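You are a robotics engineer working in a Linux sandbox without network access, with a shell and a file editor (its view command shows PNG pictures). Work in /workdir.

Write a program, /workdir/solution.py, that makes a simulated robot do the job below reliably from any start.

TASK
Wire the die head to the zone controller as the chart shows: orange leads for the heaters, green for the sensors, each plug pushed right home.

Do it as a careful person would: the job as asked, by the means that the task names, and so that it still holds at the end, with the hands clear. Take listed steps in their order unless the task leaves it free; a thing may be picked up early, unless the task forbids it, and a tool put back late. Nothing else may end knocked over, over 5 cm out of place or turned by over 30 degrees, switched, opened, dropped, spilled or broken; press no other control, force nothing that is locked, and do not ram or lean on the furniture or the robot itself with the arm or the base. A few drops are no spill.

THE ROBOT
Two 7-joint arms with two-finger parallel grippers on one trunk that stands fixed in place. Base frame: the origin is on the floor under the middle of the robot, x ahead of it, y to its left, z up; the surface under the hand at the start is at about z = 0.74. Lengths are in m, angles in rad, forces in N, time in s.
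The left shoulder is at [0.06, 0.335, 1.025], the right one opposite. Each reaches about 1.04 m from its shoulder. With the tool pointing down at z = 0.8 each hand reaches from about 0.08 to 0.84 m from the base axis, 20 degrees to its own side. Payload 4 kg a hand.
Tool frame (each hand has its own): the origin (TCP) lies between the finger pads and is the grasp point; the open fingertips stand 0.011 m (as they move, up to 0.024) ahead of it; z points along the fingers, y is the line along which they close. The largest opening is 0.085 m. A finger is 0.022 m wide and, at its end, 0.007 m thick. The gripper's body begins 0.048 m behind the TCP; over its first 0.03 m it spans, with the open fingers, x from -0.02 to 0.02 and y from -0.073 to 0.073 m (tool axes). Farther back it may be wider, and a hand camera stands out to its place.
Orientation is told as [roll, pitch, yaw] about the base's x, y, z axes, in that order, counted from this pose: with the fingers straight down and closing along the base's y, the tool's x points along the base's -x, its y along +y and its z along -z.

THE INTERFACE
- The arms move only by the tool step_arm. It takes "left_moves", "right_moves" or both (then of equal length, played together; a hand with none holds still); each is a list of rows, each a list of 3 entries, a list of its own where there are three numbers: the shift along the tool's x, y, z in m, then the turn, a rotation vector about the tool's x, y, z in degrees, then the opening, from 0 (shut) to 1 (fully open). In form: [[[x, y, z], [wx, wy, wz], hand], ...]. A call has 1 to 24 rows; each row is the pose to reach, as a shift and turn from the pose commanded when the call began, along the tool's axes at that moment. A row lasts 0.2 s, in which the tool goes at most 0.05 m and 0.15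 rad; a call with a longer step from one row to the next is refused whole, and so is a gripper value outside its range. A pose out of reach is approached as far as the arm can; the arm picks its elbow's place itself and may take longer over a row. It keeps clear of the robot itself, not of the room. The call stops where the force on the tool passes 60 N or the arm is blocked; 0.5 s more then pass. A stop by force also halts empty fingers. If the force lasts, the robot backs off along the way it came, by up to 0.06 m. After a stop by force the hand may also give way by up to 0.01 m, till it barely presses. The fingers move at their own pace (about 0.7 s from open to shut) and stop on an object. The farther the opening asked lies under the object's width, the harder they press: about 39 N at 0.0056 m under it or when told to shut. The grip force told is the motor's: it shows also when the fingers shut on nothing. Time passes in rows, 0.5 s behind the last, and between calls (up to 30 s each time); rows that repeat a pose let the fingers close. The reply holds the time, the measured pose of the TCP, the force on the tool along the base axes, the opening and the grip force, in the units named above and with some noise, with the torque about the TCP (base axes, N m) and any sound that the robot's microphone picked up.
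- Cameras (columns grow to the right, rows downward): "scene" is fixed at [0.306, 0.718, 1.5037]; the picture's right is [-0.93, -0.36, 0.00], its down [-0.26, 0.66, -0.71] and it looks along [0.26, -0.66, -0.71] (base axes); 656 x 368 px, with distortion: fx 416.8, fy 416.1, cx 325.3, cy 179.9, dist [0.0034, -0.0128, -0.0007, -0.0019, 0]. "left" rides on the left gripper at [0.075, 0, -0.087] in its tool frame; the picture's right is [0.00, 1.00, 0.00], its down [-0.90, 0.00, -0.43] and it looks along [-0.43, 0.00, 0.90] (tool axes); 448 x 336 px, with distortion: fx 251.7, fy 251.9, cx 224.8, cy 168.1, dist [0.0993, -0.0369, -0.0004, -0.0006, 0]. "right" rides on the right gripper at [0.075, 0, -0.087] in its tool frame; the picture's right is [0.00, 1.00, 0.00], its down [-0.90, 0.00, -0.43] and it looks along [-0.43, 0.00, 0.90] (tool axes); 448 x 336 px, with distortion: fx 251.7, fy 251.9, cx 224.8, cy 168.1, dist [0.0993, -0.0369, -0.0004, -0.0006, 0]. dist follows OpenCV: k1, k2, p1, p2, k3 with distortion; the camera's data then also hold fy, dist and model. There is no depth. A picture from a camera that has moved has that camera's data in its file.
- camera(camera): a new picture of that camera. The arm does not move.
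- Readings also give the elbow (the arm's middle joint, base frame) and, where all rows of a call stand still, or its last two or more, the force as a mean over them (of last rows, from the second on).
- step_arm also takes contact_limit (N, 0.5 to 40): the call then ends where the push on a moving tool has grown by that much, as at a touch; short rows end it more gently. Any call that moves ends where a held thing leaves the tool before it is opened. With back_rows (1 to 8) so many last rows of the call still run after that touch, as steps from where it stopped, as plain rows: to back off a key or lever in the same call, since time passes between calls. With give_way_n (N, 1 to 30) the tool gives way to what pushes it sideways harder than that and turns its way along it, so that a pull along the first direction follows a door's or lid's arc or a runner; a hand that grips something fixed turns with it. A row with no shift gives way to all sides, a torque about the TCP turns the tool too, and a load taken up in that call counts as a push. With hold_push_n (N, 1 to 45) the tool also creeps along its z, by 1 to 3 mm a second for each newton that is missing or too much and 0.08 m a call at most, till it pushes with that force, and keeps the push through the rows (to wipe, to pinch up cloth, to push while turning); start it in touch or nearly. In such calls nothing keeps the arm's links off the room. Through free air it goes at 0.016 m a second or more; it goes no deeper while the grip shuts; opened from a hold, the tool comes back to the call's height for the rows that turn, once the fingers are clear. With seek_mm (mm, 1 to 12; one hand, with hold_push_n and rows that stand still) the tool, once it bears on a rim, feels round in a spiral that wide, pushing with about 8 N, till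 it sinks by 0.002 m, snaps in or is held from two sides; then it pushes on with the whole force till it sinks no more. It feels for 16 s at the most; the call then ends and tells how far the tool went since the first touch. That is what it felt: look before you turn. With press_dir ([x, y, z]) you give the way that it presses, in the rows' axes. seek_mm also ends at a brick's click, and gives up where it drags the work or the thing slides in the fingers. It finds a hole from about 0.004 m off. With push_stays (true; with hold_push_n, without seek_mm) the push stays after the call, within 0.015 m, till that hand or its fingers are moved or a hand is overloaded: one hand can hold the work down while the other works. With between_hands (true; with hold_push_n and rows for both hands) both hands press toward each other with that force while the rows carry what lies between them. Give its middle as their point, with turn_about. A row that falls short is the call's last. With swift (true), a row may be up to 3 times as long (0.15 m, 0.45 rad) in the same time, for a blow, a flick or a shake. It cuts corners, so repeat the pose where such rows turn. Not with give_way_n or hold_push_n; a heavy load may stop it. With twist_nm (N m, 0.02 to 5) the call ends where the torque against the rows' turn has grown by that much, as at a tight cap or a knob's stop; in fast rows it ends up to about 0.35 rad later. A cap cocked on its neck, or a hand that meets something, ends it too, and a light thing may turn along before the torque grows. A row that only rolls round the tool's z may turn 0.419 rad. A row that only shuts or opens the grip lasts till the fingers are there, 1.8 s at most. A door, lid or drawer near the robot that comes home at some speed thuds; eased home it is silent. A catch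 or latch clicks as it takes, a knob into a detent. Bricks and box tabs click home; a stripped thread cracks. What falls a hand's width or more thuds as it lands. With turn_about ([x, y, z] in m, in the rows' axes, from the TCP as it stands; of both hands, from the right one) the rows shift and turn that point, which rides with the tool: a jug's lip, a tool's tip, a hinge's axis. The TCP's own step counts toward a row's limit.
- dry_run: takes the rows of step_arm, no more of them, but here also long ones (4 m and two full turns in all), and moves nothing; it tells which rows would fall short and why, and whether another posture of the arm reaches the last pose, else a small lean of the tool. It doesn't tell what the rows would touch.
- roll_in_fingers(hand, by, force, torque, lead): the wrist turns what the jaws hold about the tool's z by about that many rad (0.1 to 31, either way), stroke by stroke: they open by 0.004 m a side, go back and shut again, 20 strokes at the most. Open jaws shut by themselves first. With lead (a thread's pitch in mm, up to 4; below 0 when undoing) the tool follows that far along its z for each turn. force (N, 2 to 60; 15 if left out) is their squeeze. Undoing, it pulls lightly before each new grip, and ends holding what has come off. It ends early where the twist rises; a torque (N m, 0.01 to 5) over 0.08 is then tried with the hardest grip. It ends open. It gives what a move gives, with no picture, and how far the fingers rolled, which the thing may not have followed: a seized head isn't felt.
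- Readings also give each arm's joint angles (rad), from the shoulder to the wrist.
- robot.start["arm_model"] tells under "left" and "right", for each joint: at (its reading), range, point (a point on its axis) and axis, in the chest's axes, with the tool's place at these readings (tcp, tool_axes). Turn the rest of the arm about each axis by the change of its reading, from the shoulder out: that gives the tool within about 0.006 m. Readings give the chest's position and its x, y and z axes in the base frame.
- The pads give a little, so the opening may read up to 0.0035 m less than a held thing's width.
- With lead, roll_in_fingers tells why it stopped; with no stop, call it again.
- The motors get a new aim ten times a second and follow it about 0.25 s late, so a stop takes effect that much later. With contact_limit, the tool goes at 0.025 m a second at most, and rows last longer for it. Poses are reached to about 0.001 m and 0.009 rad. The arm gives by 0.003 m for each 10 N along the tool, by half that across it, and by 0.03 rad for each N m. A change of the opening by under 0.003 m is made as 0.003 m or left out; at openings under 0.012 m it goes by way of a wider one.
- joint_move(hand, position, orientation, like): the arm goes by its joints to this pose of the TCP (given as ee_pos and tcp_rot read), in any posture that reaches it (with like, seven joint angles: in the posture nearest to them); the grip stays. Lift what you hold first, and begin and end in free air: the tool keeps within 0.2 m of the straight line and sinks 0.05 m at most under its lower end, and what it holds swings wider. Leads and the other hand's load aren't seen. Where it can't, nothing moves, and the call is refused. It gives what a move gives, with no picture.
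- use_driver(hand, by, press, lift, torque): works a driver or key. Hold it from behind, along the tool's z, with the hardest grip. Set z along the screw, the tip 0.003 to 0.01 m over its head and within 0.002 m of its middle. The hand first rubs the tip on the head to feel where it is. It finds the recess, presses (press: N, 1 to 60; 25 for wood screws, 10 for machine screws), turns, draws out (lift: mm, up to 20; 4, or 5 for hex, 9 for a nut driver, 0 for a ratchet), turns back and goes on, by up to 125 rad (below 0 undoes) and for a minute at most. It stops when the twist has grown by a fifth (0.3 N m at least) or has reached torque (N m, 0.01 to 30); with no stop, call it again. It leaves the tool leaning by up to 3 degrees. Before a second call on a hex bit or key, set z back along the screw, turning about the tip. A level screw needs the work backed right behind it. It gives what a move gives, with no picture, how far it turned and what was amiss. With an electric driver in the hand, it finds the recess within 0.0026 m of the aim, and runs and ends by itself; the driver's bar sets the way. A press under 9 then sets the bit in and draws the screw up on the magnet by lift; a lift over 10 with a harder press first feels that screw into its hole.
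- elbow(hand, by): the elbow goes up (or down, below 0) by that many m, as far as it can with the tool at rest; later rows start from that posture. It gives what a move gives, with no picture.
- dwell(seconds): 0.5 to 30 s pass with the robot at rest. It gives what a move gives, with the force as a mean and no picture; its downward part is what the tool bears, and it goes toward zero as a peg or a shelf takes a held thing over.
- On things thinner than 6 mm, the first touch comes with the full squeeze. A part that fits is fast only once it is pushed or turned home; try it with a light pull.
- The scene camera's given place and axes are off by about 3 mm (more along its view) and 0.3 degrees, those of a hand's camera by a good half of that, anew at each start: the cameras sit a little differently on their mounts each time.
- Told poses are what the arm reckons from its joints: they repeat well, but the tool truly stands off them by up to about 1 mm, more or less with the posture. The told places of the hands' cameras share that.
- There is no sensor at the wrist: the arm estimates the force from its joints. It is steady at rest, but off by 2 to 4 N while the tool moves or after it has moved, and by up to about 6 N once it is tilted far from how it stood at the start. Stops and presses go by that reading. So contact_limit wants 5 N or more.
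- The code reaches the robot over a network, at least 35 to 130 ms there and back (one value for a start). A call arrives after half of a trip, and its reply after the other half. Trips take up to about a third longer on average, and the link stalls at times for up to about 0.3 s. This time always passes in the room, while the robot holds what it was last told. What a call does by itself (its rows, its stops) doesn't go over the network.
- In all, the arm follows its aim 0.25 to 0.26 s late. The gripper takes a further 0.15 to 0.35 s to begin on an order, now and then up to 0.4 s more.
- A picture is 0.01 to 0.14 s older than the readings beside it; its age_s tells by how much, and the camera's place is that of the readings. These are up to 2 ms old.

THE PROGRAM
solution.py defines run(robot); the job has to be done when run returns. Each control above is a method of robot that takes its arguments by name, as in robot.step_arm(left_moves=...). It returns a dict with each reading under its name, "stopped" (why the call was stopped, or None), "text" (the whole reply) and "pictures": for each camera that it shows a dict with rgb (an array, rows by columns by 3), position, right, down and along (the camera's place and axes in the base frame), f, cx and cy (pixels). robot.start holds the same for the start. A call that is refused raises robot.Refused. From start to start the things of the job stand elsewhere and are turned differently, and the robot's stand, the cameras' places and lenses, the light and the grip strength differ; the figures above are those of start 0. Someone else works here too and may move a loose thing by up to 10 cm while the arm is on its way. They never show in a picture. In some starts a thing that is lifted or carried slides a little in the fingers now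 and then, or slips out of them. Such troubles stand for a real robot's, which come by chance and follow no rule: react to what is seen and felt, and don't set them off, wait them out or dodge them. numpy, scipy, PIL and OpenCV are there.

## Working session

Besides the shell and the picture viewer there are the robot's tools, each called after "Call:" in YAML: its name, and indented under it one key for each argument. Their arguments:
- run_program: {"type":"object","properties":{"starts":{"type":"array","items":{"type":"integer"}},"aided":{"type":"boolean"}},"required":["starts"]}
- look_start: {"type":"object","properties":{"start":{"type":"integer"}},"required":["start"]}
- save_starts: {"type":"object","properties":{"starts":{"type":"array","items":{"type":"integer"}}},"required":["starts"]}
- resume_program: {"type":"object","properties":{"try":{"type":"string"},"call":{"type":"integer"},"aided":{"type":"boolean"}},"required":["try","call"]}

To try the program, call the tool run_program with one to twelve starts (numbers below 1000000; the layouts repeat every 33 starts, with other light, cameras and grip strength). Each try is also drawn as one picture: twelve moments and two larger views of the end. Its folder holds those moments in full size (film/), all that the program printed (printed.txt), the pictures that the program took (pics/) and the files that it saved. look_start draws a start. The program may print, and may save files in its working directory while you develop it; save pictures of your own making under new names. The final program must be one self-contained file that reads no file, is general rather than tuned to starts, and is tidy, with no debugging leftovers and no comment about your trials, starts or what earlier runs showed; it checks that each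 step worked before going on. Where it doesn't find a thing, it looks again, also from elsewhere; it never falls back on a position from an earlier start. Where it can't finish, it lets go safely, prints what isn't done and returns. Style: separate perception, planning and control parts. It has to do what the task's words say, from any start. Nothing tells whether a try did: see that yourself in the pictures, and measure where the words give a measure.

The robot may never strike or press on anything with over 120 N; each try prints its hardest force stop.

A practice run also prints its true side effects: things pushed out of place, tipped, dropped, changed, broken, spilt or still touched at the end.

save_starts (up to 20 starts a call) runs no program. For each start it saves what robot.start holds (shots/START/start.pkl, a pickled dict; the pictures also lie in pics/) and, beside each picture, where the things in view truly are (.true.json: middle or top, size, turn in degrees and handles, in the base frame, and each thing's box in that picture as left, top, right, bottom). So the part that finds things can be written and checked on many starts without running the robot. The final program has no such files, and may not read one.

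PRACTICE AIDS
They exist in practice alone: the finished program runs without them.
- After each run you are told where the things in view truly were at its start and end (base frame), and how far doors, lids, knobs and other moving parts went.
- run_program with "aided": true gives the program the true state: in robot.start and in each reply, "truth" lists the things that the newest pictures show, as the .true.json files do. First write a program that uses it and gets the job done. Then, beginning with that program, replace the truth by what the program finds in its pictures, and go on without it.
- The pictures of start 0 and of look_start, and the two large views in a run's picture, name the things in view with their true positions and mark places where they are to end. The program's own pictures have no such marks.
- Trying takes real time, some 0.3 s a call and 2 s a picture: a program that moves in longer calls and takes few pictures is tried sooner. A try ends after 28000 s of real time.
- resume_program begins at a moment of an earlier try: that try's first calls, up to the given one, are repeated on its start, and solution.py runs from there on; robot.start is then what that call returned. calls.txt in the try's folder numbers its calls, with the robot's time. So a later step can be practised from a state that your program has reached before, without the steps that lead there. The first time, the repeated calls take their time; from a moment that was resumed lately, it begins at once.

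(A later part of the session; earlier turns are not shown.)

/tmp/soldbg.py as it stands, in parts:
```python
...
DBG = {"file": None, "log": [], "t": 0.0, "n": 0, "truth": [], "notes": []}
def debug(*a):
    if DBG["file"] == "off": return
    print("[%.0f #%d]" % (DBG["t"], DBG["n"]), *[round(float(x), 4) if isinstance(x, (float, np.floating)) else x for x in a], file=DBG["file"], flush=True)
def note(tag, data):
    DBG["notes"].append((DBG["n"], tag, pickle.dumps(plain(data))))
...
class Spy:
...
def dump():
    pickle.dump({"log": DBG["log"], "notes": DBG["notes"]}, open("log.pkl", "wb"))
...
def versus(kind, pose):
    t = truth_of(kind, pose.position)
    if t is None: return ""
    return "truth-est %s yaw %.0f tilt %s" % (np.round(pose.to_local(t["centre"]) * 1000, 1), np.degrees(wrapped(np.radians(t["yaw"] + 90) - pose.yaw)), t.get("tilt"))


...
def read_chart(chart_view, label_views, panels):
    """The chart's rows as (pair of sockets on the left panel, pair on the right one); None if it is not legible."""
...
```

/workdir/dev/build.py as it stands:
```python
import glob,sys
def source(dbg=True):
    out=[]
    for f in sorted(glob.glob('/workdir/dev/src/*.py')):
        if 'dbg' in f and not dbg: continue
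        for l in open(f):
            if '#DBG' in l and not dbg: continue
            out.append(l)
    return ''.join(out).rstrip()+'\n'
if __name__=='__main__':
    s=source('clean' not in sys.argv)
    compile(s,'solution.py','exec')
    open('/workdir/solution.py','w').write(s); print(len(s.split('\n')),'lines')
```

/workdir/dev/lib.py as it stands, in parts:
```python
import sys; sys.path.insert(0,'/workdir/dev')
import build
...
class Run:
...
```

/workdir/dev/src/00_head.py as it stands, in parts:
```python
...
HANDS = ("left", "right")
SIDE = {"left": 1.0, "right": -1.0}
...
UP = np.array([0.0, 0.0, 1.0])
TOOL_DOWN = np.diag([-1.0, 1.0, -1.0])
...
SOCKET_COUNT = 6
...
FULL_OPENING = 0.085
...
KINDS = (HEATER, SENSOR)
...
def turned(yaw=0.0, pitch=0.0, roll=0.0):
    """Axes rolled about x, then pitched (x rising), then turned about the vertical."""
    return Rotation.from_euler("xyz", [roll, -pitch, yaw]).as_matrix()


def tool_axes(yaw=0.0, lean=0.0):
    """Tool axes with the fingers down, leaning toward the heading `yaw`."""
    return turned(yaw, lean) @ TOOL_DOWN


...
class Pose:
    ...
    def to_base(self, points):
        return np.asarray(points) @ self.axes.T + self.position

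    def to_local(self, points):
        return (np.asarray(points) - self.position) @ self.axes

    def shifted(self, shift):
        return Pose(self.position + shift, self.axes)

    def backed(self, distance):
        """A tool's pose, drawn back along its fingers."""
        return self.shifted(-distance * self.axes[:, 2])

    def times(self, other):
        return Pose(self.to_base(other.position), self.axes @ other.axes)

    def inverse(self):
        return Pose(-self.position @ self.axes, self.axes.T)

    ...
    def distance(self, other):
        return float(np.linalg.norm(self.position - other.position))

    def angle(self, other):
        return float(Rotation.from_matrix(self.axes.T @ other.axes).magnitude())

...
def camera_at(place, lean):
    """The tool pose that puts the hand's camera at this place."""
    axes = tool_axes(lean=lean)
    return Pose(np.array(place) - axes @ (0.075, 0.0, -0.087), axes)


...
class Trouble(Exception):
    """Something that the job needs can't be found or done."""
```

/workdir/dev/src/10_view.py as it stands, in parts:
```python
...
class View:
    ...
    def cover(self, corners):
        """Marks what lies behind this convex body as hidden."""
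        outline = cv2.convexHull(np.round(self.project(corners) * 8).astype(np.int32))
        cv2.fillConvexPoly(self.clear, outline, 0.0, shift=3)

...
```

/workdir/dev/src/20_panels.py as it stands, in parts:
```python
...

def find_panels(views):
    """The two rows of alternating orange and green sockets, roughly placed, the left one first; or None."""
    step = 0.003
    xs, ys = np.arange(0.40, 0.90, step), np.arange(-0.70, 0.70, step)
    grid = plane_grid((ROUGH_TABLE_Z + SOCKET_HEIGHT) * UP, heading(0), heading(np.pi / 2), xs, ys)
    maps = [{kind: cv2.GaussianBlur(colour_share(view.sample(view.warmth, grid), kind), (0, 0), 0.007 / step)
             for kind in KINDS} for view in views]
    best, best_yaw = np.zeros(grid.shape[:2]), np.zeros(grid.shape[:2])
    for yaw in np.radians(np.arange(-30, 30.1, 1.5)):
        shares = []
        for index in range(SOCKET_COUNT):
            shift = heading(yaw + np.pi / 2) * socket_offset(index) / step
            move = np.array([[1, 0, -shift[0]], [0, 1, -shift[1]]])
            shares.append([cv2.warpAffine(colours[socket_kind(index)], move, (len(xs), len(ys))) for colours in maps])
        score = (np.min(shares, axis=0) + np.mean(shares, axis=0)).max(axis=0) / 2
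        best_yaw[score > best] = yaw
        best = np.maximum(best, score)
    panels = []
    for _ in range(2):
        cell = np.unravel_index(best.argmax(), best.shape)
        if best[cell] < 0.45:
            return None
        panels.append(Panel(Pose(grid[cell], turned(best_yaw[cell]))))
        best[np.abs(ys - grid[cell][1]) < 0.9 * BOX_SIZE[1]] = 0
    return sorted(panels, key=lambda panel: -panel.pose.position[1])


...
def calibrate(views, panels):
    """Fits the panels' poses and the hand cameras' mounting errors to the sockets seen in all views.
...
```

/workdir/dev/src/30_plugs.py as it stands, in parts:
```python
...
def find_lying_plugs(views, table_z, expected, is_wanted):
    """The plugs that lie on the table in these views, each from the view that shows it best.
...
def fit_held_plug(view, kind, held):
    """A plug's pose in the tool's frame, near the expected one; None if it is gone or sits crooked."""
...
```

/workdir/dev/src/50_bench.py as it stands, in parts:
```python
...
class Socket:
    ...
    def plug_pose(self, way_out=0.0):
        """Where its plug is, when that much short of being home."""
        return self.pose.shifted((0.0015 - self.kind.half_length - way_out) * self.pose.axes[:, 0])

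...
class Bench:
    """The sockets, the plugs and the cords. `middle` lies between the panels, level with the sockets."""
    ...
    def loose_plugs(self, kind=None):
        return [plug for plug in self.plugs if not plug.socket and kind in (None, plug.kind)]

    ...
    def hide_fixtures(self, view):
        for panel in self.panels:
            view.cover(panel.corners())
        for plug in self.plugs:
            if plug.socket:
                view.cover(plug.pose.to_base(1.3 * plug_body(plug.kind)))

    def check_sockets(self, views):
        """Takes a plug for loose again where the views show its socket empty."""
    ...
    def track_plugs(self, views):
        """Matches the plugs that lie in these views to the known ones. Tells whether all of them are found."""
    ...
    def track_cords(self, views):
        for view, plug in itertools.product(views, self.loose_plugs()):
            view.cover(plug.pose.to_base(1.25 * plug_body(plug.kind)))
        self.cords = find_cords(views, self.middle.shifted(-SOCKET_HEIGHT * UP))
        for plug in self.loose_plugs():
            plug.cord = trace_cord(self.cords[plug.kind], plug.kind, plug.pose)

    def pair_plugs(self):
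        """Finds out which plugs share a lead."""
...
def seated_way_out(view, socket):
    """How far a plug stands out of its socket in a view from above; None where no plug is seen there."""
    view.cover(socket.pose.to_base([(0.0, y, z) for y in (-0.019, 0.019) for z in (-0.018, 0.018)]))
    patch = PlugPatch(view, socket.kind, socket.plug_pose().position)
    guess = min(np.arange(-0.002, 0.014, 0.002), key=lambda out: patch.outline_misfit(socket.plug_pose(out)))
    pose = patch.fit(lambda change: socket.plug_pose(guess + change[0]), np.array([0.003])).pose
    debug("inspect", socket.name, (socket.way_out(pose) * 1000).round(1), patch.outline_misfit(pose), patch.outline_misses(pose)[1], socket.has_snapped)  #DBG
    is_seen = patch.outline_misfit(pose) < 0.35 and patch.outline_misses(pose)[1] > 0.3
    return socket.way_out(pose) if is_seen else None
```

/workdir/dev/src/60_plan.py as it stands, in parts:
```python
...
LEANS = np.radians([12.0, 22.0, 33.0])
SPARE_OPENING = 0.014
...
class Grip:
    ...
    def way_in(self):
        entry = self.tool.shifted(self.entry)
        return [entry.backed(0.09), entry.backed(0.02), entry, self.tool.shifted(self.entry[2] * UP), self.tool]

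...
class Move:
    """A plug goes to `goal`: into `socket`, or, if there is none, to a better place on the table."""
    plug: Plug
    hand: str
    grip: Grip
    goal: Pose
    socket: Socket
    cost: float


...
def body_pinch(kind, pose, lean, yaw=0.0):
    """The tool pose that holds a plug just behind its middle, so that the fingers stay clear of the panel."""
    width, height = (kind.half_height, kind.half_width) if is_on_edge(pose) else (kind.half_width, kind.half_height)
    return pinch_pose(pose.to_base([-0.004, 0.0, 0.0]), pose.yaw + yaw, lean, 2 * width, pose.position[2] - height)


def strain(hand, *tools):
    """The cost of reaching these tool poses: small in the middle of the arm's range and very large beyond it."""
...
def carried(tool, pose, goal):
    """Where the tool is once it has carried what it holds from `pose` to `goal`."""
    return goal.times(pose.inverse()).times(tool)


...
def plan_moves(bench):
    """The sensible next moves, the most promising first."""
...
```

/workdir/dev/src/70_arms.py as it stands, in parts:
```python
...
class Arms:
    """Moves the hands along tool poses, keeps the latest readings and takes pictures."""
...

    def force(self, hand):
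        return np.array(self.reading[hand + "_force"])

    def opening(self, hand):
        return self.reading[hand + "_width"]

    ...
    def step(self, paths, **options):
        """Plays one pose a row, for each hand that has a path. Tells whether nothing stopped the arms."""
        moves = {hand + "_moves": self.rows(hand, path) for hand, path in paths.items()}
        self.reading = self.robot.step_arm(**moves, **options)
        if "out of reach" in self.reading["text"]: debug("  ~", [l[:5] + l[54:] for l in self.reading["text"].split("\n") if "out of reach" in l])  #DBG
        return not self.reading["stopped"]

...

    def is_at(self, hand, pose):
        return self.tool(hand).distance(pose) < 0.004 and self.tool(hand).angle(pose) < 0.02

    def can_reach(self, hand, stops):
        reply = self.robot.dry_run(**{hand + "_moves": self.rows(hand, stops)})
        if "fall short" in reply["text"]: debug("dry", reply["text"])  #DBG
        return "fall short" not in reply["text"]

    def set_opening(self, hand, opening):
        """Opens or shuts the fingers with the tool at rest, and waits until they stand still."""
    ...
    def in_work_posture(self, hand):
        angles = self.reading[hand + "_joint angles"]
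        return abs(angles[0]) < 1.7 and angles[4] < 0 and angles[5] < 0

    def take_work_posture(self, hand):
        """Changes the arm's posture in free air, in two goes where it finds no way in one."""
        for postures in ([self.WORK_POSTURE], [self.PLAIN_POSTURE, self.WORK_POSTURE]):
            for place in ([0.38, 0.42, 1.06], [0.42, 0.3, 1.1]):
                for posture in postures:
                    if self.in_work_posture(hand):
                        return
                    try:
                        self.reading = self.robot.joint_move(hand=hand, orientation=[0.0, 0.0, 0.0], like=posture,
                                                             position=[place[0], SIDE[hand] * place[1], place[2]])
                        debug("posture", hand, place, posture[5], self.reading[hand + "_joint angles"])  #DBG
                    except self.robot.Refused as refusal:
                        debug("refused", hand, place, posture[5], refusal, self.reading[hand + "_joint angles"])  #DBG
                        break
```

```bash
cd /workdir && python3 - <<'E'
p='dev/src/60_plan.py'; s=open(p).read()
s=s.replace('''    """A plug goes to `goal`: into `socket`, or, if there is none, to a better place on the table."""
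    plug: Plug
    hand: str
    grip: Grip
    goal: Pose
''','''    """A hand takes a plug into `socket` or, with none, to a better place on the table. The tool lets go at `end`."""
    plug: Plug
    hand: str
    grip: Grip
    end: Pose
''')
s+='''def carrying_stops(bench, start, end):
    """Tool poses that lift a plug, keep it in front of the boxes and bring it above the place where it is to go."""
    too_far = max(0.0, bench.middle.to_local(start.position)[0] + 0.06)
    lifted = start.shifted((bench.table_z + 0.115 - start.position[2]) * UP - too_far * bench.middle.axes[:, 0])
    return [lifted, end.shifted(0.08 * UP)]


def survey_stations(bench, stations):
    """For each camera place (x, y, z, lean) on the left, the tool poses of the two hands, mirrored about the middle."""
    return [{hand: [bench.middle.times(camera_at([x, SIDE[hand] * y, z], np.radians(lean)))] for hand in HANDS}
            for x, y, z, lean in stations]


'''
open(p,'w').write(s)

p='dev/src/70_arms.py'; s=open(p).read()
s=s.replace('''    def force(self, hand):
        return np.array(self.reading[hand + "_force"])

''','')
s=s.replace('''    def is_at(self, hand, pose):''','''    def feel(self, hand, stops, limit=9.0):
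        """Moves slowly and stops at a touch. Tells whether the hand got through all its stops."""
        return all(self.move({hand: [stop]}, 0.005, contact_limit=limit)
                   for stop in stops if self.tool(hand).distance(stop) > 0.001)

    def press(self, hand, direction, force, **options):
        """Pushes with this force along a direction. Tells whether something was heard to snap home."""
        tool = self.tool(hand)
        self.step({hand: [tool] * 8}, hold_push_n=force, press_dir=(direction @ tool.axes).tolist(), **options)
        return any(sound in str(self.reading.get("heard")) for sound in ("snap", "click"))

    def is_at(self, hand, pose):''')
s=s.replace('''            for place in ([0.38, 0.42, 1.06], [0.42, 0.3, 1.1]):''','''            for place in ([0.42, 0.3, 1.1], [0.38, 0.42, 1.06], [0.46, 0.2, 1.12], [0.5, 0.4, 1.15]):''')
open(p,'w').write(s)
E
cat > dev/src/75_handle.py <<'E'
# ----------------------------------------------------------------------------------------------------------------------
# Control: handling a plug
# ----------------------------------------------------------------------------------------------------------------------

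class Handling:
    """One hand's work on one plug. `held` is the plug's pose in the tool's frame."""

    FIRM_PUSH, HARDEST_PUSH = 36.0, 45.0

    def __init__(self, arms, bench, hand, plug):
        self.arms, self.bench, self.hand, self.plug = arms, bench, hand, plug
        self.held = None

    @property
    def tool(self):
        return self.arms.tool(self.hand)

    def go(self, *stops, pace=0.045):
        return self.arms.move({self.hand: list(stops)}, pace)

    def look(self):
        view = self.arms.look(self.hand)
        for panel in self.bench.panels:
            for index in range(SOCKET_COUNT):
                view.cover(socket_plate(panel.socket(index)))
        return view

    def tool_for(self, pose):
        return pose.times(self.held.inverse())

    def carry_out(self, move):
        """Makes the move. Tells whether it worked; either way the hand ends empty and clear of the table."""
        if not self.aim(move) or not self.take(move):
            return False
        if move.socket:
            done = self.bring(move.grip, move.socket) and self.insert(move.socket)
        else:
            done = self.shift(move)
        if not done:
            self.put_back(move.grip)
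        return done

    def aim(self, move):
        """Looks at the plug from close by and sets the grip right. Tells whether it still lies as planned for."""
        plug, over = self.plug, move.grip.tool.backed(0.09)
        self.arms.asked_opening[self.hand] = move.grip.width + SPARE_OPENING
        if not self.go(over.shifted(0.07 * UP), over):
            return False
        if move.grip.is_on_cord:
            return True
        view = self.arms.look(self.hand)
        note("aim", [plug.kind, plug.pose])  #DBG
        self.bench.hide_fixtures(view)
        found = find_lying_plugs([view], self.bench.table_z, [plug], lambda kind, place: kind is plug.kind
                                 and np.linalg.norm(place - plug.pose.position) < 0.03)
        debug("aim", [(round(f.misfit, 2), round(f.pose.distance(plug.pose) * 1000, 1), round(np.degrees(f.pose.angle(plug.pose))), versus(plug.kind, f.pose)) for f in found])  #DBG
        for sighting in found:
            if sighting.pose.distance(plug.pose) < 0.012 and sighting.pose.angle(plug.pose) < 0.3:
                move.grip.tool = carried(move.grip.tool, plug.pose, sighting.pose)
                plug.pose = sighting.pose
                return True
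        return False

    def take(self, move):
        """Slides in round the plug or its cord and shuts. Backs out again unless it is well held."""
        arms, hand, grip = self.arms, self.hand, move.grip
        above, near, entry, across, bottom = grip.way_in()
        if self.go(above, near) and arms.feel(hand, [entry, across]):
            arms.feel(hand, [bottom])
        debug("down", (self.tool.position - bottom.position) * 1000, arms.reading[hand + "_joint angles"])  #DBG
        if self.tool.distance(bottom) < 0.0045:
            arms.set_opening(hand, 0.0)
            debug("shut", arms.opening(hand))  #DBG
            if self.is_holding(grip.width) and (not move.socket or self.note_hold()):
                return True
            arms.set_opening(hand, grip.width + SPARE_OPENING)
        if self.tool.position[2] < entry.position[2] + 0.003:
            self.go(self.tool.shifted((entry.position[2] - self.tool.position[2]) * UP), entry, pace=0.015)
        self.go(self.tool.backed(0.12))
        return False

    def is_holding(self, width):
        return -0.0041 < self.arms.opening(self.hand) - width < 0.002

    def note_hold(self):
        """Works out how the plug sits now that the fingers have centred it. Tells whether the camera agrees."""
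        tool = self.tool
        self.held = Pose(tool.to_local(self.plug.pose.position) * (1, 0, 1), tool.axes.T @ turned(tool.yaw + np.pi))
        return self.check_hold()

    def check_hold(self):
        """Tells whether the plug still sits straight in the fingers, and notes how far it has slid."""
        if not self.is_holding(2 * self.plug.kind.half_width):
            return False
        held = fit_held_plug(self.look(), self.plug.kind, self.held)
        note("held", [self.plug.kind, self.held])  #DBG
        if held is None or not -0.002 < -held.inverse().position[0] < 0.012:
            return False
        self.held = held
        return True

    def bring(self, grip, socket):
        """Carries the plug to just in front of its socket."""
        way_out = grip.way_out()
        stops = carrying_stops(self.bench, way_out[-1], self.tool_for(socket.plug_pose(0.035)))
        return (self.go(*way_out, pace=0.015) and self.go(*stops, pace=0.035) and self.check_hold()
                and self.go(self.tool_for(socket.plug_pose(0.022)).shifted(0.02 * UP), pace=0.025)
                and self.arms.feel(self.hand, [self.tool_for(socket.plug_pose(0.018))], limit=12.0))

    def insert(self, socket):
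        """Feels for the holes and pushes the plug home. Lets go, and tells so, only once the socket holds it."""
        start, inward = self.tool_for(socket.plug_pose(0.018)), socket.pose.axes[:, 0]
        for spiral in (5, 10):
            if self.tool.distance(start) > 0.0006:
                self.go(start, pace=0.01)
            socket.has_snapped = self.arms.press(self.hand, inward, self.FIRM_PUSH, seek_mm=spiral)
            debug("seek", spiral, socket.plug_pose().to_local(self.tool.times(self.held).position) * 1000)  #DBG
            if not socket.has_snapped and self.has_entered(socket):
                socket.has_snapped = self.arms.press(self.hand, inward, self.HARDEST_PUSH)
                debug("push", socket.plug_pose().to_local(self.tool.times(self.held).position) * 1000)  #DBG
            if socket.has_snapped or self.has_entered(socket) and self.check_hold() and self.has_entered(socket):
                way_out = socket.way_out(self.tool.times(self.held))
                socket.plug, self.plug.socket, self.plug.pose = self.plug, socket, socket.plug_pose()
                self.let_go()
                if not socket.has_snapped:
                    self.push_home(socket, way_out, self.tool.axes)
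                self.withdraw()
                return True
        self.go(start, pace=0.01)
        return False

    def has_entered(self, socket):
        return socket.way_out(self.tool.times(self.held)) < 0.008

    def push_home(self, socket, way_out, axes):
        """With the open fingers near a plug that stands out of its socket, grips it anew and pushes it in."""
        kind, lean = socket.kind, np.arccos(-axes[2, 2])
        if self.arms.feel(self.hand, [body_pinch(kind, socket.plug_pose(way_out + 0.002), lean)]):
            self.arms.set_opening(self.hand, 0.0)
            if self.is_holding(2 * kind.half_width):
                socket.has_snapped |= self.arms.press(self.hand, socket.pose.axes[:, 0], self.HARDEST_PUSH)
            self.let_go()
        socket.extra_pushes += 1
        debug("push home", socket.name, socket.has_snapped, self.arms.opening(self.hand))  #DBG

    def push_again(self, socket, way_out, lean):
        """Comes down on a plug that is in its socket, but not right home, and pushes it in."""
        tool = body_pinch(socket.kind, socket.plug_pose(way_out + 0.002), lean)
        self.arms.asked_opening[self.hand] = 2 * socket.kind.half_width + 0.012
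        self.go(tool.backed(0.14), tool.backed(0.03))
        self.push_home(socket, way_out, tool.axes)
        self.withdraw()

    def shift(self, move):
        """Takes the plug to a better place. One that is held by its cord is drawn straight on the way down."""
        way_out = move.grip.way_out()
        landing = move.end
        if move.grip.is_on_cord:
            landing = landing.shifted(0.04 * self.bench.middle.axes[:, 0])
            stops = [landing.shifted(0.04 * UP), landing.shifted(0.008 * UP), move.end.shifted(0.008 * UP)]
        else:
            stops = [*carrying_stops(self.bench, way_out[-1], landing), landing.shifted(0.02 * UP)]
        if not (self.go(*way_out, pace=0.015) and self.go(*stops, pace=0.025)):
            return False
        self.plug.pose = carried(self.plug.pose, move.grip.tool, move.end)
        self.plug.times_shifted += 1
        self.put_down(move.end)
        return True

    def put_back(self, grip):
        """Lays down what the fingers still hold where they came down for it."""
        spot = grip.tool.shifted(grip.entry * (1, 1, 0))
        if self.arms.opening(self.hand) > 0.001:
            stops = carrying_stops(self.bench, self.tool, spot)
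            self.go(*(stops if self.tool.distance(spot) > 0.07 else []), spot.backed(0.025), pace=0.03)
            self.put_down(spot)
        else:
            self.withdraw()

    def put_down(self, tool):
        self.arms.feel(self.hand, [tool.shifted(0.0005 * UP)])
        self.let_go()
        self.withdraw()

    def let_go(self):
        self.arms.set_opening(self.hand, self.arms.opening(self.hand) + 0.012)

    def withdraw(self):
        self.go(self.tool.backed(0.06), self.tool.backed(0.06).shifted(0.07 * UP), pace=0.025)


E
cat > dev/src/80_job.py <<'E'
# ----------------------------------------------------------------------------------------------------------------------
# The job
# ----------------------------------------------------------------------------------------------------------------------

class Job:
    MOST_MOVES = 45
    # Tool poses as (x, y, z, yaw, lean), angles in degrees: in the base frame for the first look, else in a panel's.
    FIRST_LOOKS = [(0.48, 0.18, 0.95, 0, 28), (0.4, 0.22, 1.05, 0, 20), (0.4, 0.35, 1.0, -15, 25), (0.55, 0.2, 1.05, 0, 25)]
    PANEL_LOOKS = [(-0.12, 0.0, 0.11, 0, 42), (-0.09, 0.05, 0.07, -28, 20), (-0.09, -0.05, 0.07, 28, 20),
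                   (-0.05, 0.0, 0.1, 0, 8)]
    LABEL_LOOKS = [(-0.14, 0.0, 0.12, 0, 45), (-0.11, 0.0, 0.09, 0, 45)]
    CHART_LOOKS = [(-0.04, 0.0, 0.35, 0, 52), (-0.01, 0.03, 0.33, 0, 55), (-0.08, -0.04, 0.32, 0, 58)]
    # Places of the left camera as (x, y, z, lean) from the middle of the panels. The last of the usual ones is also
    # where a hand waits.
    USUAL_STATIONS = [(-0.27, 0.14, 0.33, 2), (-0.15, 0.27, 0.29, -12), (-0.27, 0.42, 0.33, 12)]
    EXTRA_STATIONS = [(-0.16, 0.48, 0.25, 12), (-0.17, 0.14, 0.22, 5), (-0.27, 0.3, 0.26, -20), USUAL_STATIONS[-1]]

    def __init__(self, robot):
        self.arms = Arms(robot)
        self.bench = None

    def run(self):
        self.get_bearings()
        for _ in range(self.MOST_MOVES):
            self.survey()
            if all(socket.plug for socket in self.bench.sockets):
                if self.inspect():
                    return
            else:
                self.make_a_move()
        raise Trouble("the plugs could not all be pushed home")

    def look_from(self, stops):
        self.arms.asked_opening = dict.fromkeys(HANDS, FULL_OPENING)
        self.arms.move(stops)
        return [self.arms.look(hand) for hand in stops]

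    def look_at(self, panels, x, y, z, yaw, lean):
        pose = Pose(np.array([x, y, z]), tool_axes(np.radians(yaw), np.radians(lean)))
        return self.look_from({hand: [panel.pose.times(pose)] for hand, panel in zip(HANDS, panels)})

    def get_bearings(self):
        panels, label_views = self.locate_panels()
        self.bench = Bench(panels, self.consult_chart(panels, label_views))
        note("calib", [self.arms.mount_errors, [p.pose for p in panels]])  #DBG
        self.arms.move({hand: [Pose(np.array([0.38, SIDE[hand] * 0.42, 1.06]), TOOL_DOWN)] for hand in HANDS})

    def locate_panels(self):
        """The two panels, and a view of the labels on each. Also sets the hand cameras' mounting right."""
        for x, y, z, yaw, lean in self.FIRST_LOOKS:
            views = self.look_from({hand: [Pose(np.array([x, side * y, z]),
                                                tool_axes(side * np.radians(yaw), np.radians(lean)))]
                                    for hand, side in SIDE.items()})
            panels = find_panels(views)
            if panels:
                close_views = [view for place in self.PANEL_LOOKS for view in self.look_at(panels, *place)]
                mount_errors = calibrate(views + close_views, panels)
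                if mount_errors:
                    self.arms.mount_errors = mount_errors
                    return panels, close_views[:2]
        raise Trouble("the sockets of the controller and the die head were not found")

    def consult_chart(self, panels, label_views):
        for chart_place, label_place in zip(self.CHART_LOOKS, [None, *self.LABEL_LOOKS]):
            if label_place:
                label_views = self.look_at(panels, *label_place)
            self.arms.move({"right": [Pose(np.array([0.38, -0.42, 1.06]), TOOL_DOWN)]})
            chart = read_chart(*self.look_at(panels[:1], *chart_place), label_views, panels)
            if chart:
                return chart
        raise Trouble("the chart could not be read")

    def survey(self):
        """Brings the bench up to date, looking from more places where a plug is missed."""
        bench, views = self.bench, []
        for hand in HANDS:
            self.arms.take_work_posture(hand)
        for stations in (self.USUAL_STATIONS, self.EXTRA_STATIONS):
            new = [view for stops in survey_stations(bench, stations) for view in self.look_from(stops)]
            if not views:
                bench.check_sockets(new)
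            for view in new:
                bench.hide_fixtures(view)
            views += new
            if bench.track_plugs(views):
                break
        bench.track_cords(views)
        bench.pair_plugs()
        note("survey", [len(views), [[p.kind, p.pose, bench.sockets.index(p.socket) if p.socket else None, p.cord, p.is_seen, bench.plugs.index(p.partner) if p.partner else None] for p in bench.plugs], [bench.cords[k].astype(np.float32) for k in KINDS]])  #DBG
        if len(views) > 6: debug("EXTRA survey", len(bench.plugs), [bench.plugs.index(p) for p in bench.loose_plugs() if not p.is_seen])  #DBG

    def make_a_move(self):
        """Makes the best of the planned moves that the arm can reach."""
        for move in plan_moves(self.bench)[:12]:
            way_out = move.grip.way_out()
            stops = [move.grip.tool.backed(0.09).shifted(0.07 * UP), move.grip.way_in()[2], move.grip.tool,
                     *carrying_stops(self.bench, way_out[-1], move.end.shifted(-0.035 * self.bench.middle.axes[:, 0])),
                     move.end]
            debug("== plug", self.bench.plugs.index(move.plug), move.plug.kind.name, self.bench.middle.to_local(move.plug.pose.position)[:2].round(3), round(np.degrees(move.plug.pose.yaw)), "->", self.bench.sockets.index(move.socket) if move.socket else self.bench.middle.to_local(move.end.position)[:2].round(3), move.hand, "lean", round(np.degrees(np.arccos(-move.grip.tool.axes[2, 2]))), "entry", (turned(-move.grip.tool.yaw - np.pi) @ move.grip.entry * 1000).round(), "CORD" * move.grip.is_on_cord, "risk %.2f cost %.2f" % (move.grip.risk, move.cost))  #DBG
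            if self.arms.can_reach(move.hand, stops):
                note("move", [self.bench.plugs.index(move.plug), move.hand, move.grip.tool, move.grip.entry, move.end])  #DBG
                if not Handling(self.arms, self.bench, move.hand, move.plug).carry_out(move):
                    debug("FAILED")  #DBG
                    move.plug.failed_grips.append(move.grip)
                return
        raise Trouble("no way was found to take any of the remaining plugs")

    def inspect(self):
        """Looks down on all plugs and pushes in those that may not be right home. Tells whether all were."""
        bench = self.bench
        above = camera_at([-0.09, 0.0, 0.2], np.radians(15))
        views = self.look_from({hand: [panel.pose.times(above)] for hand, panel in zip(HANDS, bench.panels)})
        note("inspect", None)  #DBG
        self.arms.move(survey_stations(bench, self.USUAL_STATIONS)[-1])
        all_home = True
        for index, socket in enumerate(bench.sockets):
            way_out = seated_way_out(views[index // SOCKET_COUNT], socket)
            looks_home = way_out is not None and way_out < 0.002
            if socket.extra_pushes < 3 and not (looks_home and (socket.has_snapped or socket.extra_pushes > 1)):
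                all_home = False
                hand, lean = easiest_push(socket)
                Handling(self.arms, bench, hand, socket.plug).push_again(socket, max(way_out or 0.0, 0.0), lean)
                self.arms.move(survey_stations(bench, self.USUAL_STATIONS)[-1])
        return all_home


def run(robot):
    robot = Spy(robot)  #DBG
    job = Job(robot)
    try:
        job.run()
    except Trouble as trouble:
        print("Not finished:", trouble)
    except Exception:  #DBG
        debug(traceback.format_exc()); print(traceback.format_exc()[-300:])  #DBG
    finally:  #DBG
        dump()  #DBG
        print("seated", sum(s.plug is not None for s in job.bench.sockets), "snapped", sum(s.has_snapped for s in job.bench.sockets), "fails", sum(len(p.failed_grips) for p in job.bench.plugs), "shifts", sum(p.times_shifted for p in job.bench.plugs))  #DBG
E
python3 - <<'E'
p='/workdir/dev/src/60_plan.py'; s=open(p).read()
s=s.replace('''def carrying_stops(''','''def easiest_push(socket):
    """The hand and the lean with which a plug in this socket is most easily gripped."""
    return min(itertools.product(HANDS, LEANS),
               key=lambda way: strain(way[0], body_pinch(socket.kind, socket.plug_pose(), way[1])))


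def carrying_stops(''')
open(p,'w').write(s)
p='/workdir/dev/src/20_panels.py'; s=open(p).read()
s=s.replace('''def find_panels(views):''','''def socket_plate(pose):
    """The corners of the coloured square round a socket."""
    return pose.to_base(list(itertools.product([0.0], (-0.019, 0.019), (-0.018, 0.018))))


def find_panels(views):''')
open(p,'w').write(s)
p='/workdir/dev/src/50_bench.py'; s=open(p).read()
s=s.replace('''    view.cover(socket.pose.to_base([(0.0, y, z) for y in (-0.019, 0.019) for z in (-0.018, 0.018)]))''','''    view.cover(socket_plate(socket.pose))''')
open(p,'w').write(s)
E
cat > /tmp/t1.py <<'E'
import sys; sys.path.insert(0,'/workdir/dev')
from lib import *
import time
for s in map(int,sys.argv[1:]):
    r=Run('008_start%d'%s)
    b=Bench(r.panels,[(0,1),(1,0),(2,2)])
    V=[r.view(n) for n in r.cams[-6:]]
    for v in V: b.hide_fixtures(v)
    t=time.time(); ok=b.track_plugs(V); t1=time.time(); b.track_cords(V); t2=time.time(); b.pair_plugs(); M=plan_moves(b); t3=time.time()
    print(s,ok,len(b.plugs),[len(c) for c in b.cords.values()],'t %.1f %.1f %.1f'%(t1-t,t2-t1,t3-t2))
    for m in M[:3]: print(b.plugs.index(m.plug),m.hand,m.socket and m.socket.name,m.grip.entry,round(m.grip.risk,2),round(m.cost,2))
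E
python3 /tmp/t1.py 14 19
```

```text
[0 #0] pair 0 2 0.431 0.348 0.9036 29 33
[0 #0] pair 3 1 0.124 0.042 2.2148 16 38
[0 #0] pair 5 4 -0.258 -0.172 1.5431 28 25
[0 #0] pair 7 9 -0.098 -0.012 1.7215 16 27
[0 #0] pair 8 6 0.174 0.259 1.759 22 21
[0 #0] pair 10 11 -0.287 -0.207 1.3711 11 14
14 True 12 [7223, 3554] t 1.0 0.8 3.2
7 right sensor socket 2 of the die head [0.0194 0.0047 0.005 ] 0.08 0.73
1 right heater socket 2 of the die head [0.    0.    0.005] 0.05 0.8
3 left heater socket 1 of the controller [-0.0012 -0.025   0.021 ] 0.2 0.9
[0 #0] pair 2 5 0.379 0.455 0.685 44 31
[0 #0] pair 3 4 -0.264 -0.186 1.6321 26 21
[0 #0] pair 0 1 0.068 -0.017 0.4465 64 63
[0 #0] pair 9 10 0.262 0.176 1.5641 20 20
[0 #0] pair 11 7 0.075 -0.01 1.5812 25 24
[0 #0] pair 6 8 -0.418 -0.332 1.5932 17 15
19 True 12 [5503, 3580] t 1.0 0.8 2.3
1 right heater socket 2 of the die head [0.    0.    0.005] 0.0 0.54
0 left heater socket 1 of the controller [0.    0.    0.005] 0.0 0.54
1 right heater socket 2 of the die head [0.02   0.0008 0.005 ] 0.08 0.69
```

```bash
cd /workdir && python3 dev/build.py
```

```text
1512 lines
```

Call:
run_program:
  starts: [2,4,14,19]
  aided: true

```text
start 2: the program ran to its end; ended at 747 s after 522 calls; force stops 1, the hardest at 60 N; side effects: none; picture: runs/009_start2/film.png
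truly, at the start (base frame, m): orange heater lead middle [0.474, 0.328, 0.743]; orange heater plug middle [0.608, 0.402, 0.749], turned -77.0 degrees; orange heater plug middle [0.627, 0.318, 0.749], turned -77.0 degrees; green sensor lead middle [0.433, 0.175, 0.743]; green sensor plug middle [0.582, 0.215, 0.747], turned -91.0 degrees; green sensor plug middle [0.58, 0.129, 0.747], turned -91.0 degrees; orange heater lead middle [0.435, 0.055, 0.743]; orange heater plug middle [0.587, 0.079, 0.749], turned -97.0 degrees; orange heater plug middle [0.576, -0.007, 0.749], turned -97.0 degrees; green sensor lead middle [0.417, -0.168, 0.743]; green sensor plug middle [0.545, -0.082, 0.747], turned -72.0 degrees; green sensor plug middle [0.571, -0.164, 0.747], turned -72.0 degrees; orange heater lead middle [0.424, -0.275, 0.743]; orange heater plug middle [0.568, -0.222, 0.749], turned -86.0 degrees; orange heater plug middle [0.574, -0.308, 0.749], turned -86.0 degrees; green sensor lead middle [0.489, -0.474, 0.743]
truly, at the end (base frame, m): orange heater lead middle [0.515, 0.016, 0.762]; orange heater plug middle [0.652, 0.133, 0.79], turned -90.0 degrees; orange heater plug middle [0.652, -0.095, 0.79], turned -90.0 degrees; green sensor lead middle [0.554, -0.028, 0.774]; green sensor plug middle [0.652, 0.179, 0.79], turned -90.0 degrees; green sensor plug middle [0.652, -0.233, 0.79], turned -90.0 degrees; orange heater lead middle [0.563, 0.017, 0.761]; orange heater plug middle [0.652, 0.225, 0.79], turned -90.0 degrees; orange heater plug middle [0.652, -0.187, 0.79], turned -90.0 degrees; green sensor lead middle [0.516, -0.026, 0.76]; green sensor plug middle [0.652, 0.087, 0.79], turned -90.0 degrees; green sensor plug middle [0.652, -0.141,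 0.79], turned -90.0 degrees; orange heater lead middle [0.529, -0.12, 0.762]; orange heater plug middle [0.652, 0.041, 0.79], turned -90.0 degrees; orange heater plug middle [0.652, -0.279, 0.79], turned -90.0 degrees; green sensor lead middle [0.53, -0.166, 0.762]
seated 12 snapped 11 fails 4 shifts 2

start 4: the program ran to its end; ended at 1199 s after 891 calls; force stops 0; side effects: none; picture: runs/009_start4/film.png
truly, at the start (base frame, m): orange heater lead middle [0.563, 0.612, 0.743]; orange heater plug middle [0.71, 0.567, 0.749], turned -123.0 degrees; orange heater plug middle [0.662, 0.495, 0.749], turned -124.0 degrees; green sensor lead middle [0.377, 0.295, 0.743]; green sensor plug middle [0.52, 0.351, 0.747], turned -85.0 degrees; green sensor plug middle [0.528, 0.266, 0.747], turned -85.0 degrees; orange heater lead middle [0.375, 0.18, 0.743]; orange heater plug middle [0.523, 0.22, 0.749], turned -91.0 degrees; orange heater plug middle [0.521, 0.133, 0.749], turned -91.0 degrees; green sensor lead middle [0.383, 0.03, 0.743]; green sensor plug middle [0.529, 0.076, 0.747], turned -89.0 degrees; green sensor plug middle [0.531, -0.01, 0.747], turned -89.0 degrees; orange heater lead middle [0.297, -0.024, 0.742]; orange heater plug middle [0.445, 0.012, 0.749], turned -92.0 degrees; orange heater plug middle [0.442, -0.071, 0.749], turned -92.0 degrees; green sensor lead middle [0.541, -0.231, 0.743]
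truly, at the end (base frame, m): orange heater lead middle [0.466, 0.205, 0.785]; orange heater plug middle [0.6, 0.282, 0.79], turned -88.0 degrees; orange heater plug middle [0.549, 0.142, 0.756], turned 11.0 degrees; green sensor lead middle [0.507, 0.122, 0.766]; green sensor plug middle [0.603, 0.329, 0.79], turned -90.0 degrees; green sensor plug middle [0.602, -0.083, 0.79], turned -90.0 degrees; orange heater lead middle [0.51, 0.165, 0.759]; orange heater plug middle [0.602, 0.374, 0.789], turned -89.0 degrees; orange heater plug middle [0.602, -0.037, 0.79], turned -90.0 degrees; green sensor lead middle [0.478, 0.138, 0.766]; green sensor plug middle [0.602, 0.237, 0.79], turned -90.0 degrees; green sensor plug middle [0.602, 0.009, 0.79], turned -90.0 degrees; orange heater lead middle [0.483, 0.02, 0.761]; orange heater plug middle [0.602, 0.191, 0.79], turned -90.0 degrees; orange heater plug middle [0.602, -0.129, 0.79], turned -90.0 degrees; green sensor lead middle [0.465, -0.215, 0.758]
Not finished: the plugs could not all be pushed home
seated 10 snapped 10 fails 26 shifts 8

start 14: the program ran to its end; ended at 1082 s after 782 calls; force stops 0; side effects: none; picture: runs/009_start14/film.png
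truly, at the start (base frame, m): orange heater lead middle [0.554, 0.349, 0.743]; orange heater plug middle [0.683, 0.432, 0.749], turned -74.0 degrees; orange heater plug middle [0.707, 0.348, 0.749], turned -74.0 degrees; green sensor lead middle [0.493, 0.198, 0.743]; green sensor plug middle [0.638, 0.26, 0.747], turned -80.0 degrees; green sensor plug middle [0.642, 0.174, 0.747], turned -83.0 degrees; orange heater lead middle [0.459, 0.081, 0.743]; orange heater plug middle [0.591, 0.124, 0.749], turned -93.0 degrees; orange heater plug middle [0.62, 0.043, 0.749], turned -95.0 degrees; green sensor lead middle [0.442, -0.087, 0.743]; green sensor plug middle [0.576, -0.012, 0.747], turned -76.0 degrees; green sensor plug middle [0.595, -0.096, 0.747], turned -76.0 degrees; orange heater lead middle [0.526, -0.249, 0.744]; orange heater plug middle [0.658, -0.172, 0.749], turned -81.0 degrees; orange heater plug middle [0.672, -0.258, 0.749], turned -81.0 degrees; green sensor lead middle [0.425, -0.202, 0.743]
truly, at the end (base frame, m): orange heater lead middle [0.615, 0.006, 0.771]; orange heater plug middle [0.697, 0.183, 0.789], turned -90.0 degrees; orange heater plug middle [0.702, -0.045, 0.79], turned -90.0 degrees; green sensor lead middle [0.565, 0.023, 0.764]; green sensor plug middle [0.702, 0.137, 0.79], turned -90.0 degrees; green sensor plug middle [0.702, -0.091, 0.79], turned -90.0 degrees; orange heater lead middle [0.609, 0.078, 0.76]; orange heater plug middle [0.702, 0.275, 0.79], turned -90.0 degrees; orange heater plug middle [0.701, -0.136, 0.79], turned -92.0 degrees; green sensor lead middle [0.625, 0.021, 0.756]; green sensor plug middle [0.702, 0.229, 0.79], turned -89.0 degrees; green sensor plug middle [0.702, -0.183, 0.79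], turned -90.0 degrees; orange heater lead middle [0.581, -0.074, 0.757]; orange heater plug middle [0.702, 0.091, 0.79], turned -90.0 degrees; orange heater plug middle [0.702, -0.229, 0.79], turned -90.0 degrees; green sensor lead middle [0.581, -0.118, 0.762]
seated 12 snapped 12 fails 10 shifts 4

start 19: the program ran to its end; ended at 749 s after 547 calls; force stops 0; side effects: none; picture: runs/009_start19/film.png
truly, at the start (base frame, m): orange heater lead middle [0.521, 0.437, 0.743]; orange heater plug middle [0.671, 0.406, 0.749], turned -118.0 degrees; orange heater plug middle [0.63, 0.329, 0.749], turned -118.0 degrees; green sensor lead middle [0.44, 0.161, 0.743]; green sensor plug middle [0.585, 0.213, 0.747], turned -87.0 degrees; green sensor plug middle [0.59, 0.127, 0.747], turned -87.0 degrees; orange heater lead middle [0.473, -0.031, 0.746]; orange heater plug middle [0.616, 0.018, 0.749], turned -89.0 degrees; orange heater plug middle [0.617, -0.068, 0.749], turned -89.0 degrees; green sensor lead middle [0.371, -0.004, 0.742]; green sensor plug middle [0.522, 0.024, 0.747], turned -95.0 degrees; green sensor plug middle [0.514, -0.061, 0.747], turned -96.0 degrees; orange heater lead middle [0.45, -0.341, 0.743]; orange heater plug middle [0.563, -0.236, 0.749], turned -63.0 degrees; orange heater plug middle [0.6, -0.314, 0.749], turned -67.0 degrees; green sensor lead middle [0.399, -0.444, 0.744]
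truly, at the end (base frame, m): orange heater lead middle [0.519, 0.03, 0.773]; orange heater plug middle [0.652, 0.133, 0.79], turned -90.0 degrees; orange heater plug middle [0.652, -0.095, 0.79], turned -90.0 degrees; green sensor lead middle [0.558, -0.027, 0.766]; green sensor plug middle [0.652, 0.179, 0.79], turned -90.0 degrees; green sensor plug middle [0.652, -0.233, 0.79], turned -90.0 degrees; orange heater lead middle [0.571, 0.021, 0.765]; orange heater plug middle [0.652, 0.225, 0.79], turned -90.0 degrees; orange heater plug middle [0.652, -0.187, 0.79], turned -90.0 degrees; green sensor lead middle [0.519, -0.036, 0.758]; green sensor plug middle [0.652, 0.087, 0.79], turned -90.0 degrees; green sensor plug middle [0.652, -0.141, 0.79], turned -90.0 degrees; orange heater lead middle [0.53, -0.12, 0.76]; orange heater plug middle [0.652, 0.041, 0.79], turned -90.0 degrees; orange heater plug middle [0.652, -0.279, 0.79], turned -90.0 degrees; green sensor lead middle [0.53, -0.165, 0.763]
seated 12 snapped 12 fails 4 shifts 2
```

```bash
cd /workdir && cat > /tmp/d.sh <<'E'
#!/bin/bash
# condensed log
grep -v "posture\|pair\|chart\|calib" /workdir/runs/$1/dbg.txt | sed -e 's/; the commanded pose is now the measured one//' -e 's/stopped in row [0-9]* ([a-z]* hand): //' -e 's/it sank and bears again, or is held from two sides/sank/' -e 's/np.float[0-9]*//g' -e 's/truth-est//' -e 's/ \+/ /g' -e 's/^\[[0-9]* \(#[0-9]*\)\]/\1/' -e 's/\(\.[0-9]\)[0-9][0-9][0-9]\([] ]\)/\1\2/g'
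E
chmod +x /tmp/d.sh; /tmp/d.sh 009_start2 | grep -v "down\|shut" | cut -c1-170
```

```text
#30 == plug 2 heater [-0.076 0.129] -8 -> 0 left lean 12 entry [0. 0. 5.] risk 0.00 cost 0.72
#33 aim [((0.05), 0.6, 1, ' [-1.9 0.1 -1.1] yaw -0 tilt 90')]
#39 held -0.1 0.0 0.1 [-1.9 -0.4 -1.1] yaw -0 tilt 90
#42 held 0.3 0.6 0.0 [-2.5 -0.8 -1. ] yaw -0 tilt 90
#46 ~ step_arm sank snap
#46 seek 5 [ 2.4 0.4 -0.4]
#57 == plug 0 heater [-0.084 0.04 ] -30 -> 8 right lean 12 entry [0. 0. 5.] risk 0.00 cost -0.48
#60 aim [((0.05), 1.9, 0, ' [-2.2 -0.9 -1.1] yaw -1 tilt 90')]
#66 held 0.1 0.6 0.1 [-2.2 -0.7 -1.1] yaw 0 tilt 90
#69 held 0.4 0.4 0.0 [-1.8 0.7 -1.3] yaw -1 tilt 91
#72 ~ step_arm sank snap
#72 seek 5 [ 2.8 0.1 -0.6]
#83 == plug 9 sensor [-0.12 -0.031] 15 -> 3 left lean 12 entry [-30. -0. 5.] risk 0.12 cost 0.85
#86 aim [((0.09), 0.8, 2, ' [-1.3 0.3 -1.1] yaw 1 tilt 90')]
#93 held -0.1 0.4 0.1 [-1.6 -0.3 -1.1] yaw -1 tilt 90
#96 held -1.1 1.6 0.0 [-1.6 -0.7 -1.3] yaw 0 tilt 90
#99 ~ step_arm sank None
#99 seek 5 [-5.521 0.4 0.9]
#100 ~ step_arm None snap
#100 push [ 0.3 0.37 -1.0]
#111 == plug 10 sensor [-0.09 -0.112] -27 -> 7 left lean 33 entry [-60. -0. 5.] risk 0.86 cost 0.60
#114 aim [((0.15), 1.3, 0, ' [ 0.3 -0.3 -1.1] yaw -1 tilt 90')]
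#121 held 0.0 0.1 0.1 [ 0.8 -1.1 -1.1] yaw -1 tilt 90
#124 FAILED
#133 == plug 10 sensor [-0.091 -0.114] -29 -> 7 left lean 22 entry [-80. 0. 5.] risk 0.87 cost 0.75
#136 aim [((0.11), 1.4, 1, ' [-0.9 -0.1 -1.1] yaw -0 tilt 90')]
#143 held -0.5 0.6 0.1 [-0.9 -0.4 -1.1] yaw -0 tilt 90
#146 held -0.1 0.3 0.1 [-1.2 -0.3 -1.9] yaw 0 tilt 90
#150 ~ step_arm sank None
#150 seek 5 [-6.0 0.6 1.5]
#151 push [-5.3 0.7 0.814 ]
#152 held 1.9 0.7 0.0 [-1.5 -0.3 -0.4] yaw 0 tilt 85
#153 ~ step_arm None snap
#154 seek 10 [ 0.8 1.1 -2.2]
#155 push [ 3.9 0.6 -2.532 ]
#156 held -0.4 0.0 0.1 [-5.8 -0.4 1.2] yaw 0 tilt 91
#158 ~ step_arm the held thing left the tool None
#158 push home sensor socket 1 of the die head False 0.0351
#168 == plug 4 heater [-0.09 -0.257] 4 -> 10 right lean 12 entry [0. 0. 5.] risk 0.00 cost 1.25
#171 aim [((0.05), 0.3, 1, ' [-1.8 0. -1.1] yaw -1 tilt 90')]
#177 held -0.1 0.1 0.1 [-1.9 -0.1 -1.1] yaw -1 tilt 90
#180 held 0.0 0.2 0.0 [-2. 0.3 -1. ] yaw -0 tilt 90
#184 ~ step_arm sank snap
#184 seek 5 [ 2.8 -0.0 2.2]
#195 == plug 5 heater [-0.095 -0.173] 2 -> 4 left lean 22 entry [-15. 0. 5.] risk 0.06 cost -0.29
#198 aim [((0.1), 1.4, 2, ' [-2.9 0.8 -1.1] yaw -1 tilt 90')]
#205 held -1.7 0.5 0.1 [-3.1 -0.8 -1.1] yaw -0 tilt 90
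#208 held 0.6 0.2 0.105 [-0.7 -0.8 -1.7] yaw -0 tilt 90
#212 ~ step_arm sank snap
#212 seek 5 [ 1.1 0.3 -0.8]
#223 == plug 6 sensor [-0.083 0.264] 0 -> 1 right lean 33 entry [-15. -0. 5.] risk 0.06 cost 1.46
#226 aim [((0.14), 1.5, 0, ' [-0.8 -0.6 -1.1] yaw -1 tilt 90')]
#233 held 0.9 1.2 0.1 [-0.8 0.4 -1.1] yaw 0 tilt 90
#236 FAILED
#245 == plug 7 sensor [-0.058 -0.326] 24 -> 5 right lean 12 entry [0. 0. 5.] risk 0.00 cost 1.77
#248 aim [((0.06), 0.7, 0, ' [136. 195.9 41.9] yaw -23 tilt 90')]
#254 held 0.6 0.3 0.0 [135.8 196.6 41.9] yaw -23 tilt 90
#257 held -0.9 1.9 0.0 [ 34.9 91.9 -81.3] yaw -0 tilt 90
#260 ~ step_arm sank None
#260 seek 5 [-5.7 0.0 0.8]
#261 ~ step_arm None snap
#261 push [ 0.4 -0.2 -1.144 ]
#264 ~ step_arm the held thing left the tool None
#273 moved 11 [-0.0 -0.4] [-0.0 -0.3] -64 0.0 
#273 == plug 11 sensor [-0.039 -0.357] -64 -> [-0.153 -0.3 ] right lean 3 entry [0. 0. 5.] CORD risk 0.62 cost 0.80
#295 == plug 11 sensor [-0.076 -0.305] -51 -> 11 right lean 12 entry [20. 0. 5.] risk 0.08 cost -0.39
#298 aim [((0.06), 0.9, 1, ' [-126.6 184.2 41.9] yaw 52 tilt 90')]
#305 held -0.2 0.2 0.0 [-127.2 183.6 41.9] yaw 52 tilt 90
#308 held -0.8 0.6 0.0 [ 32.9 184.7 -81.6] yaw 1 tilt 90
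#312 ~ step_arm sank snap
#312 seek 5 [-0.8 0.0 -0.0]
#323 == plug 6 sensor [-0.083 0.265] 1 -> 1 right lean 22 entry [-30. 0. 5.] risk 0.37 cost 1.98
#326 aim [((0.09), 1.6, 0, ' [-1.6 0. -1.1] yaw -1 tilt 90')]
#333 held 0.2 0.0 0.134 [-1.6 -0.2 -1.1] yaw 1 tilt 90
#336 FAILED
#345 == plug 1 heater [-0.036 0.367] 13 -> 6 left lean 12 entry [0. 0. 5.] risk 0.00 cost 2.23
#348 aim [((0.05), 0.8, 0, ' [-2. 0.7 -1.1] yaw -0 tilt 90')]
#354 held -0.3 1.3 0.1 [-2.2 -0.3 -1.1] yaw -0 tilt 90
#357 held 0.3 0.5 0.0 [-2.1 -0. -1. ] yaw -1 tilt 90
#361 ~ step_arm sank snap
#361 seek 5 [2.4 0.8 0.3]
#363 ~ ['left an: row 5 (row 5: joint 4 at its end (1 is at the shoulder); short by 0.024 m and 0.0 rad)']
#372 moved 3 [-0.0 0.4] [-0.0 0.3] 73 0.0 
#372 == plug 3 heater [-0.071 0.381] 73 -> 2 left lean 12 entry [0. 0. 5.] risk 0.00 cost -0.42
#375 aim [((0.05), 1.9, 0, ' [-1.2 1.4 -1.1] yaw 0 tilt 90')]
#381 held 0.1 1.1 0.1 [-1.6 -0.7 -1.1] yaw 0 tilt 90
#384 held 2.0 0.3 0.0 [-1.3 -0.7 -1. ] yaw -0 tilt 90
#387 ~ step_arm sank snap
#387 seek 5 [ 3.7 0.4 -1.7]
#398 == plug 6 sensor [-0.083 0.265] 5 -> 1 right lean 22 entry [-45. -0. 5.] risk 0.35 cost 2.15
#401 aim [((0.1), 1.8, 2, ' [-2.3 -0.2 -1.1] yaw -0 tilt 90')]
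#408 held -0.0 0.4 0.1 [-1.3 -0.3 -1.1] yaw 1 tilt 90
#411 FAILED
#420 == plug 8 sensor [-0.085 0.178] -6 -> [-0.259 0.21 ] right lean 3 entry [-15. -0. 5.] CORD risk 0.68 cost 2.62
#442 == plug 8 sensor [-0.185 0.204] 0 -> 9 right lean 12 entry [0. 0. 5.] risk 0.00 cost 1.37
#445 aim [((0.06), 1.5, 1, ' [-1. -0.5 -1.1] yaw -1 tilt 90')]
#451 held 0.3 0.9 0.0 [-1. 0.1 -1.1] yaw 0 tilt 90
#454 held -0.7 0.0 0.0 [-0.6 0.1 -0.5] yaw 0 tilt 90
#457 ~ step_arm sank snap
#457 seek 5 [-0.562 0.286 -0.3]
#468 moved 6 [-0.0 0.2] [-0.1 0.2] 64 0.0 
#468 == plug 6 sensor [-0.104 0.233] 64 -> 1 left lean 12 entry [ 0. 45. 17.] risk 1.34 cost 1.50
#471 aim [((0.06), 2.4, 0, ' [ 0.1 1.4 -1.1] yaw -1 tilt 90')]
#478 held 0.3 0.6 0.0 [-0.3 0.1 -1.1] yaw 0 tilt 90
#481 held 0.0 1.4 0.0 [ 0.7 -0.8 -0.8] yaw 1 tilt 90
#484 ~ step_arm sank None
#484 seek 5 [-5.093 0.2 0.3]
#485 ~ step_arm None snap
#485 push [ 0.7 0.2 -0.9]
#487 ~ step_arm the force on the tool passed its limit at 60 N (the readings are from after the stop) None
#500 inspect heater socket 1 of the controller -0.9 0.0 0.6 True
#500 inspect sensor socket 1 of the controller -0.1 0.024 0.6 True
#500 inspect heater socket 2 of the controller -0.3 0.0 0.6 True
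#500 inspect sensor socket 2 of the controller -0.2 0.0 0.689 True
#500 inspect heater socket 3 of the controller 0.0 0.0 0.6 True
#500 inspect sensor socket 3 of the controller -0.0 0.0 0.7 True
#500 inspect heater socket 1 of the die head 0.3 0.0 0.7 True
#500 inspect sensor socket 1 of the die head 0.2 0.0 0.7 False
#507 push home sensor socket 1 of the die head False 0.0351
#509 inspect heater socket 2 of the die head 0.4 0.0 0.7 True
#509 inspect sensor socket 2 of the die head -0.1 0.0 0.6 True
#509 inspect heater socket 3 of the die head 0.1 0.0 0.7 True
#509 inspect sensor socket 3 of the die head -0.3 0.031 0.7 True
#522 inspect heater socket 1 of the controller -0.7 0.0 0.6 True
#522 inspect sensor socket 1 of the controller 0.0 0.0 0.7 True
#522 inspect heater socket 2 of the controller -0.5 0.0 0.6 True
#522 inspect sensor socket 2 of the controller -0.1 0.0 0.6 True
#522 inspect heater socket 3 of the controller 0.2 0.0 0.6 True
#522 inspect sensor socket 3 of the controller 0.0 0.0 0.7 True
#522 inspect heater socket 1 of the die head 0.1 0.0 0.7 True
#522 inspect sensor socket 1 of the die head -0.0 0.0 0.696 False
#522 inspect heater socket 2 of the die head 0.4 0.0 0.7 True
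#522 inspect sensor socket 2 of the die head -0.2 0.0 0.6 True
#522 inspect heater socket 3 of the die head -0.1 0.0 0.6 True
#522 inspect sensor socket 3 of the die head -0.3 0.0 0.7 True
```

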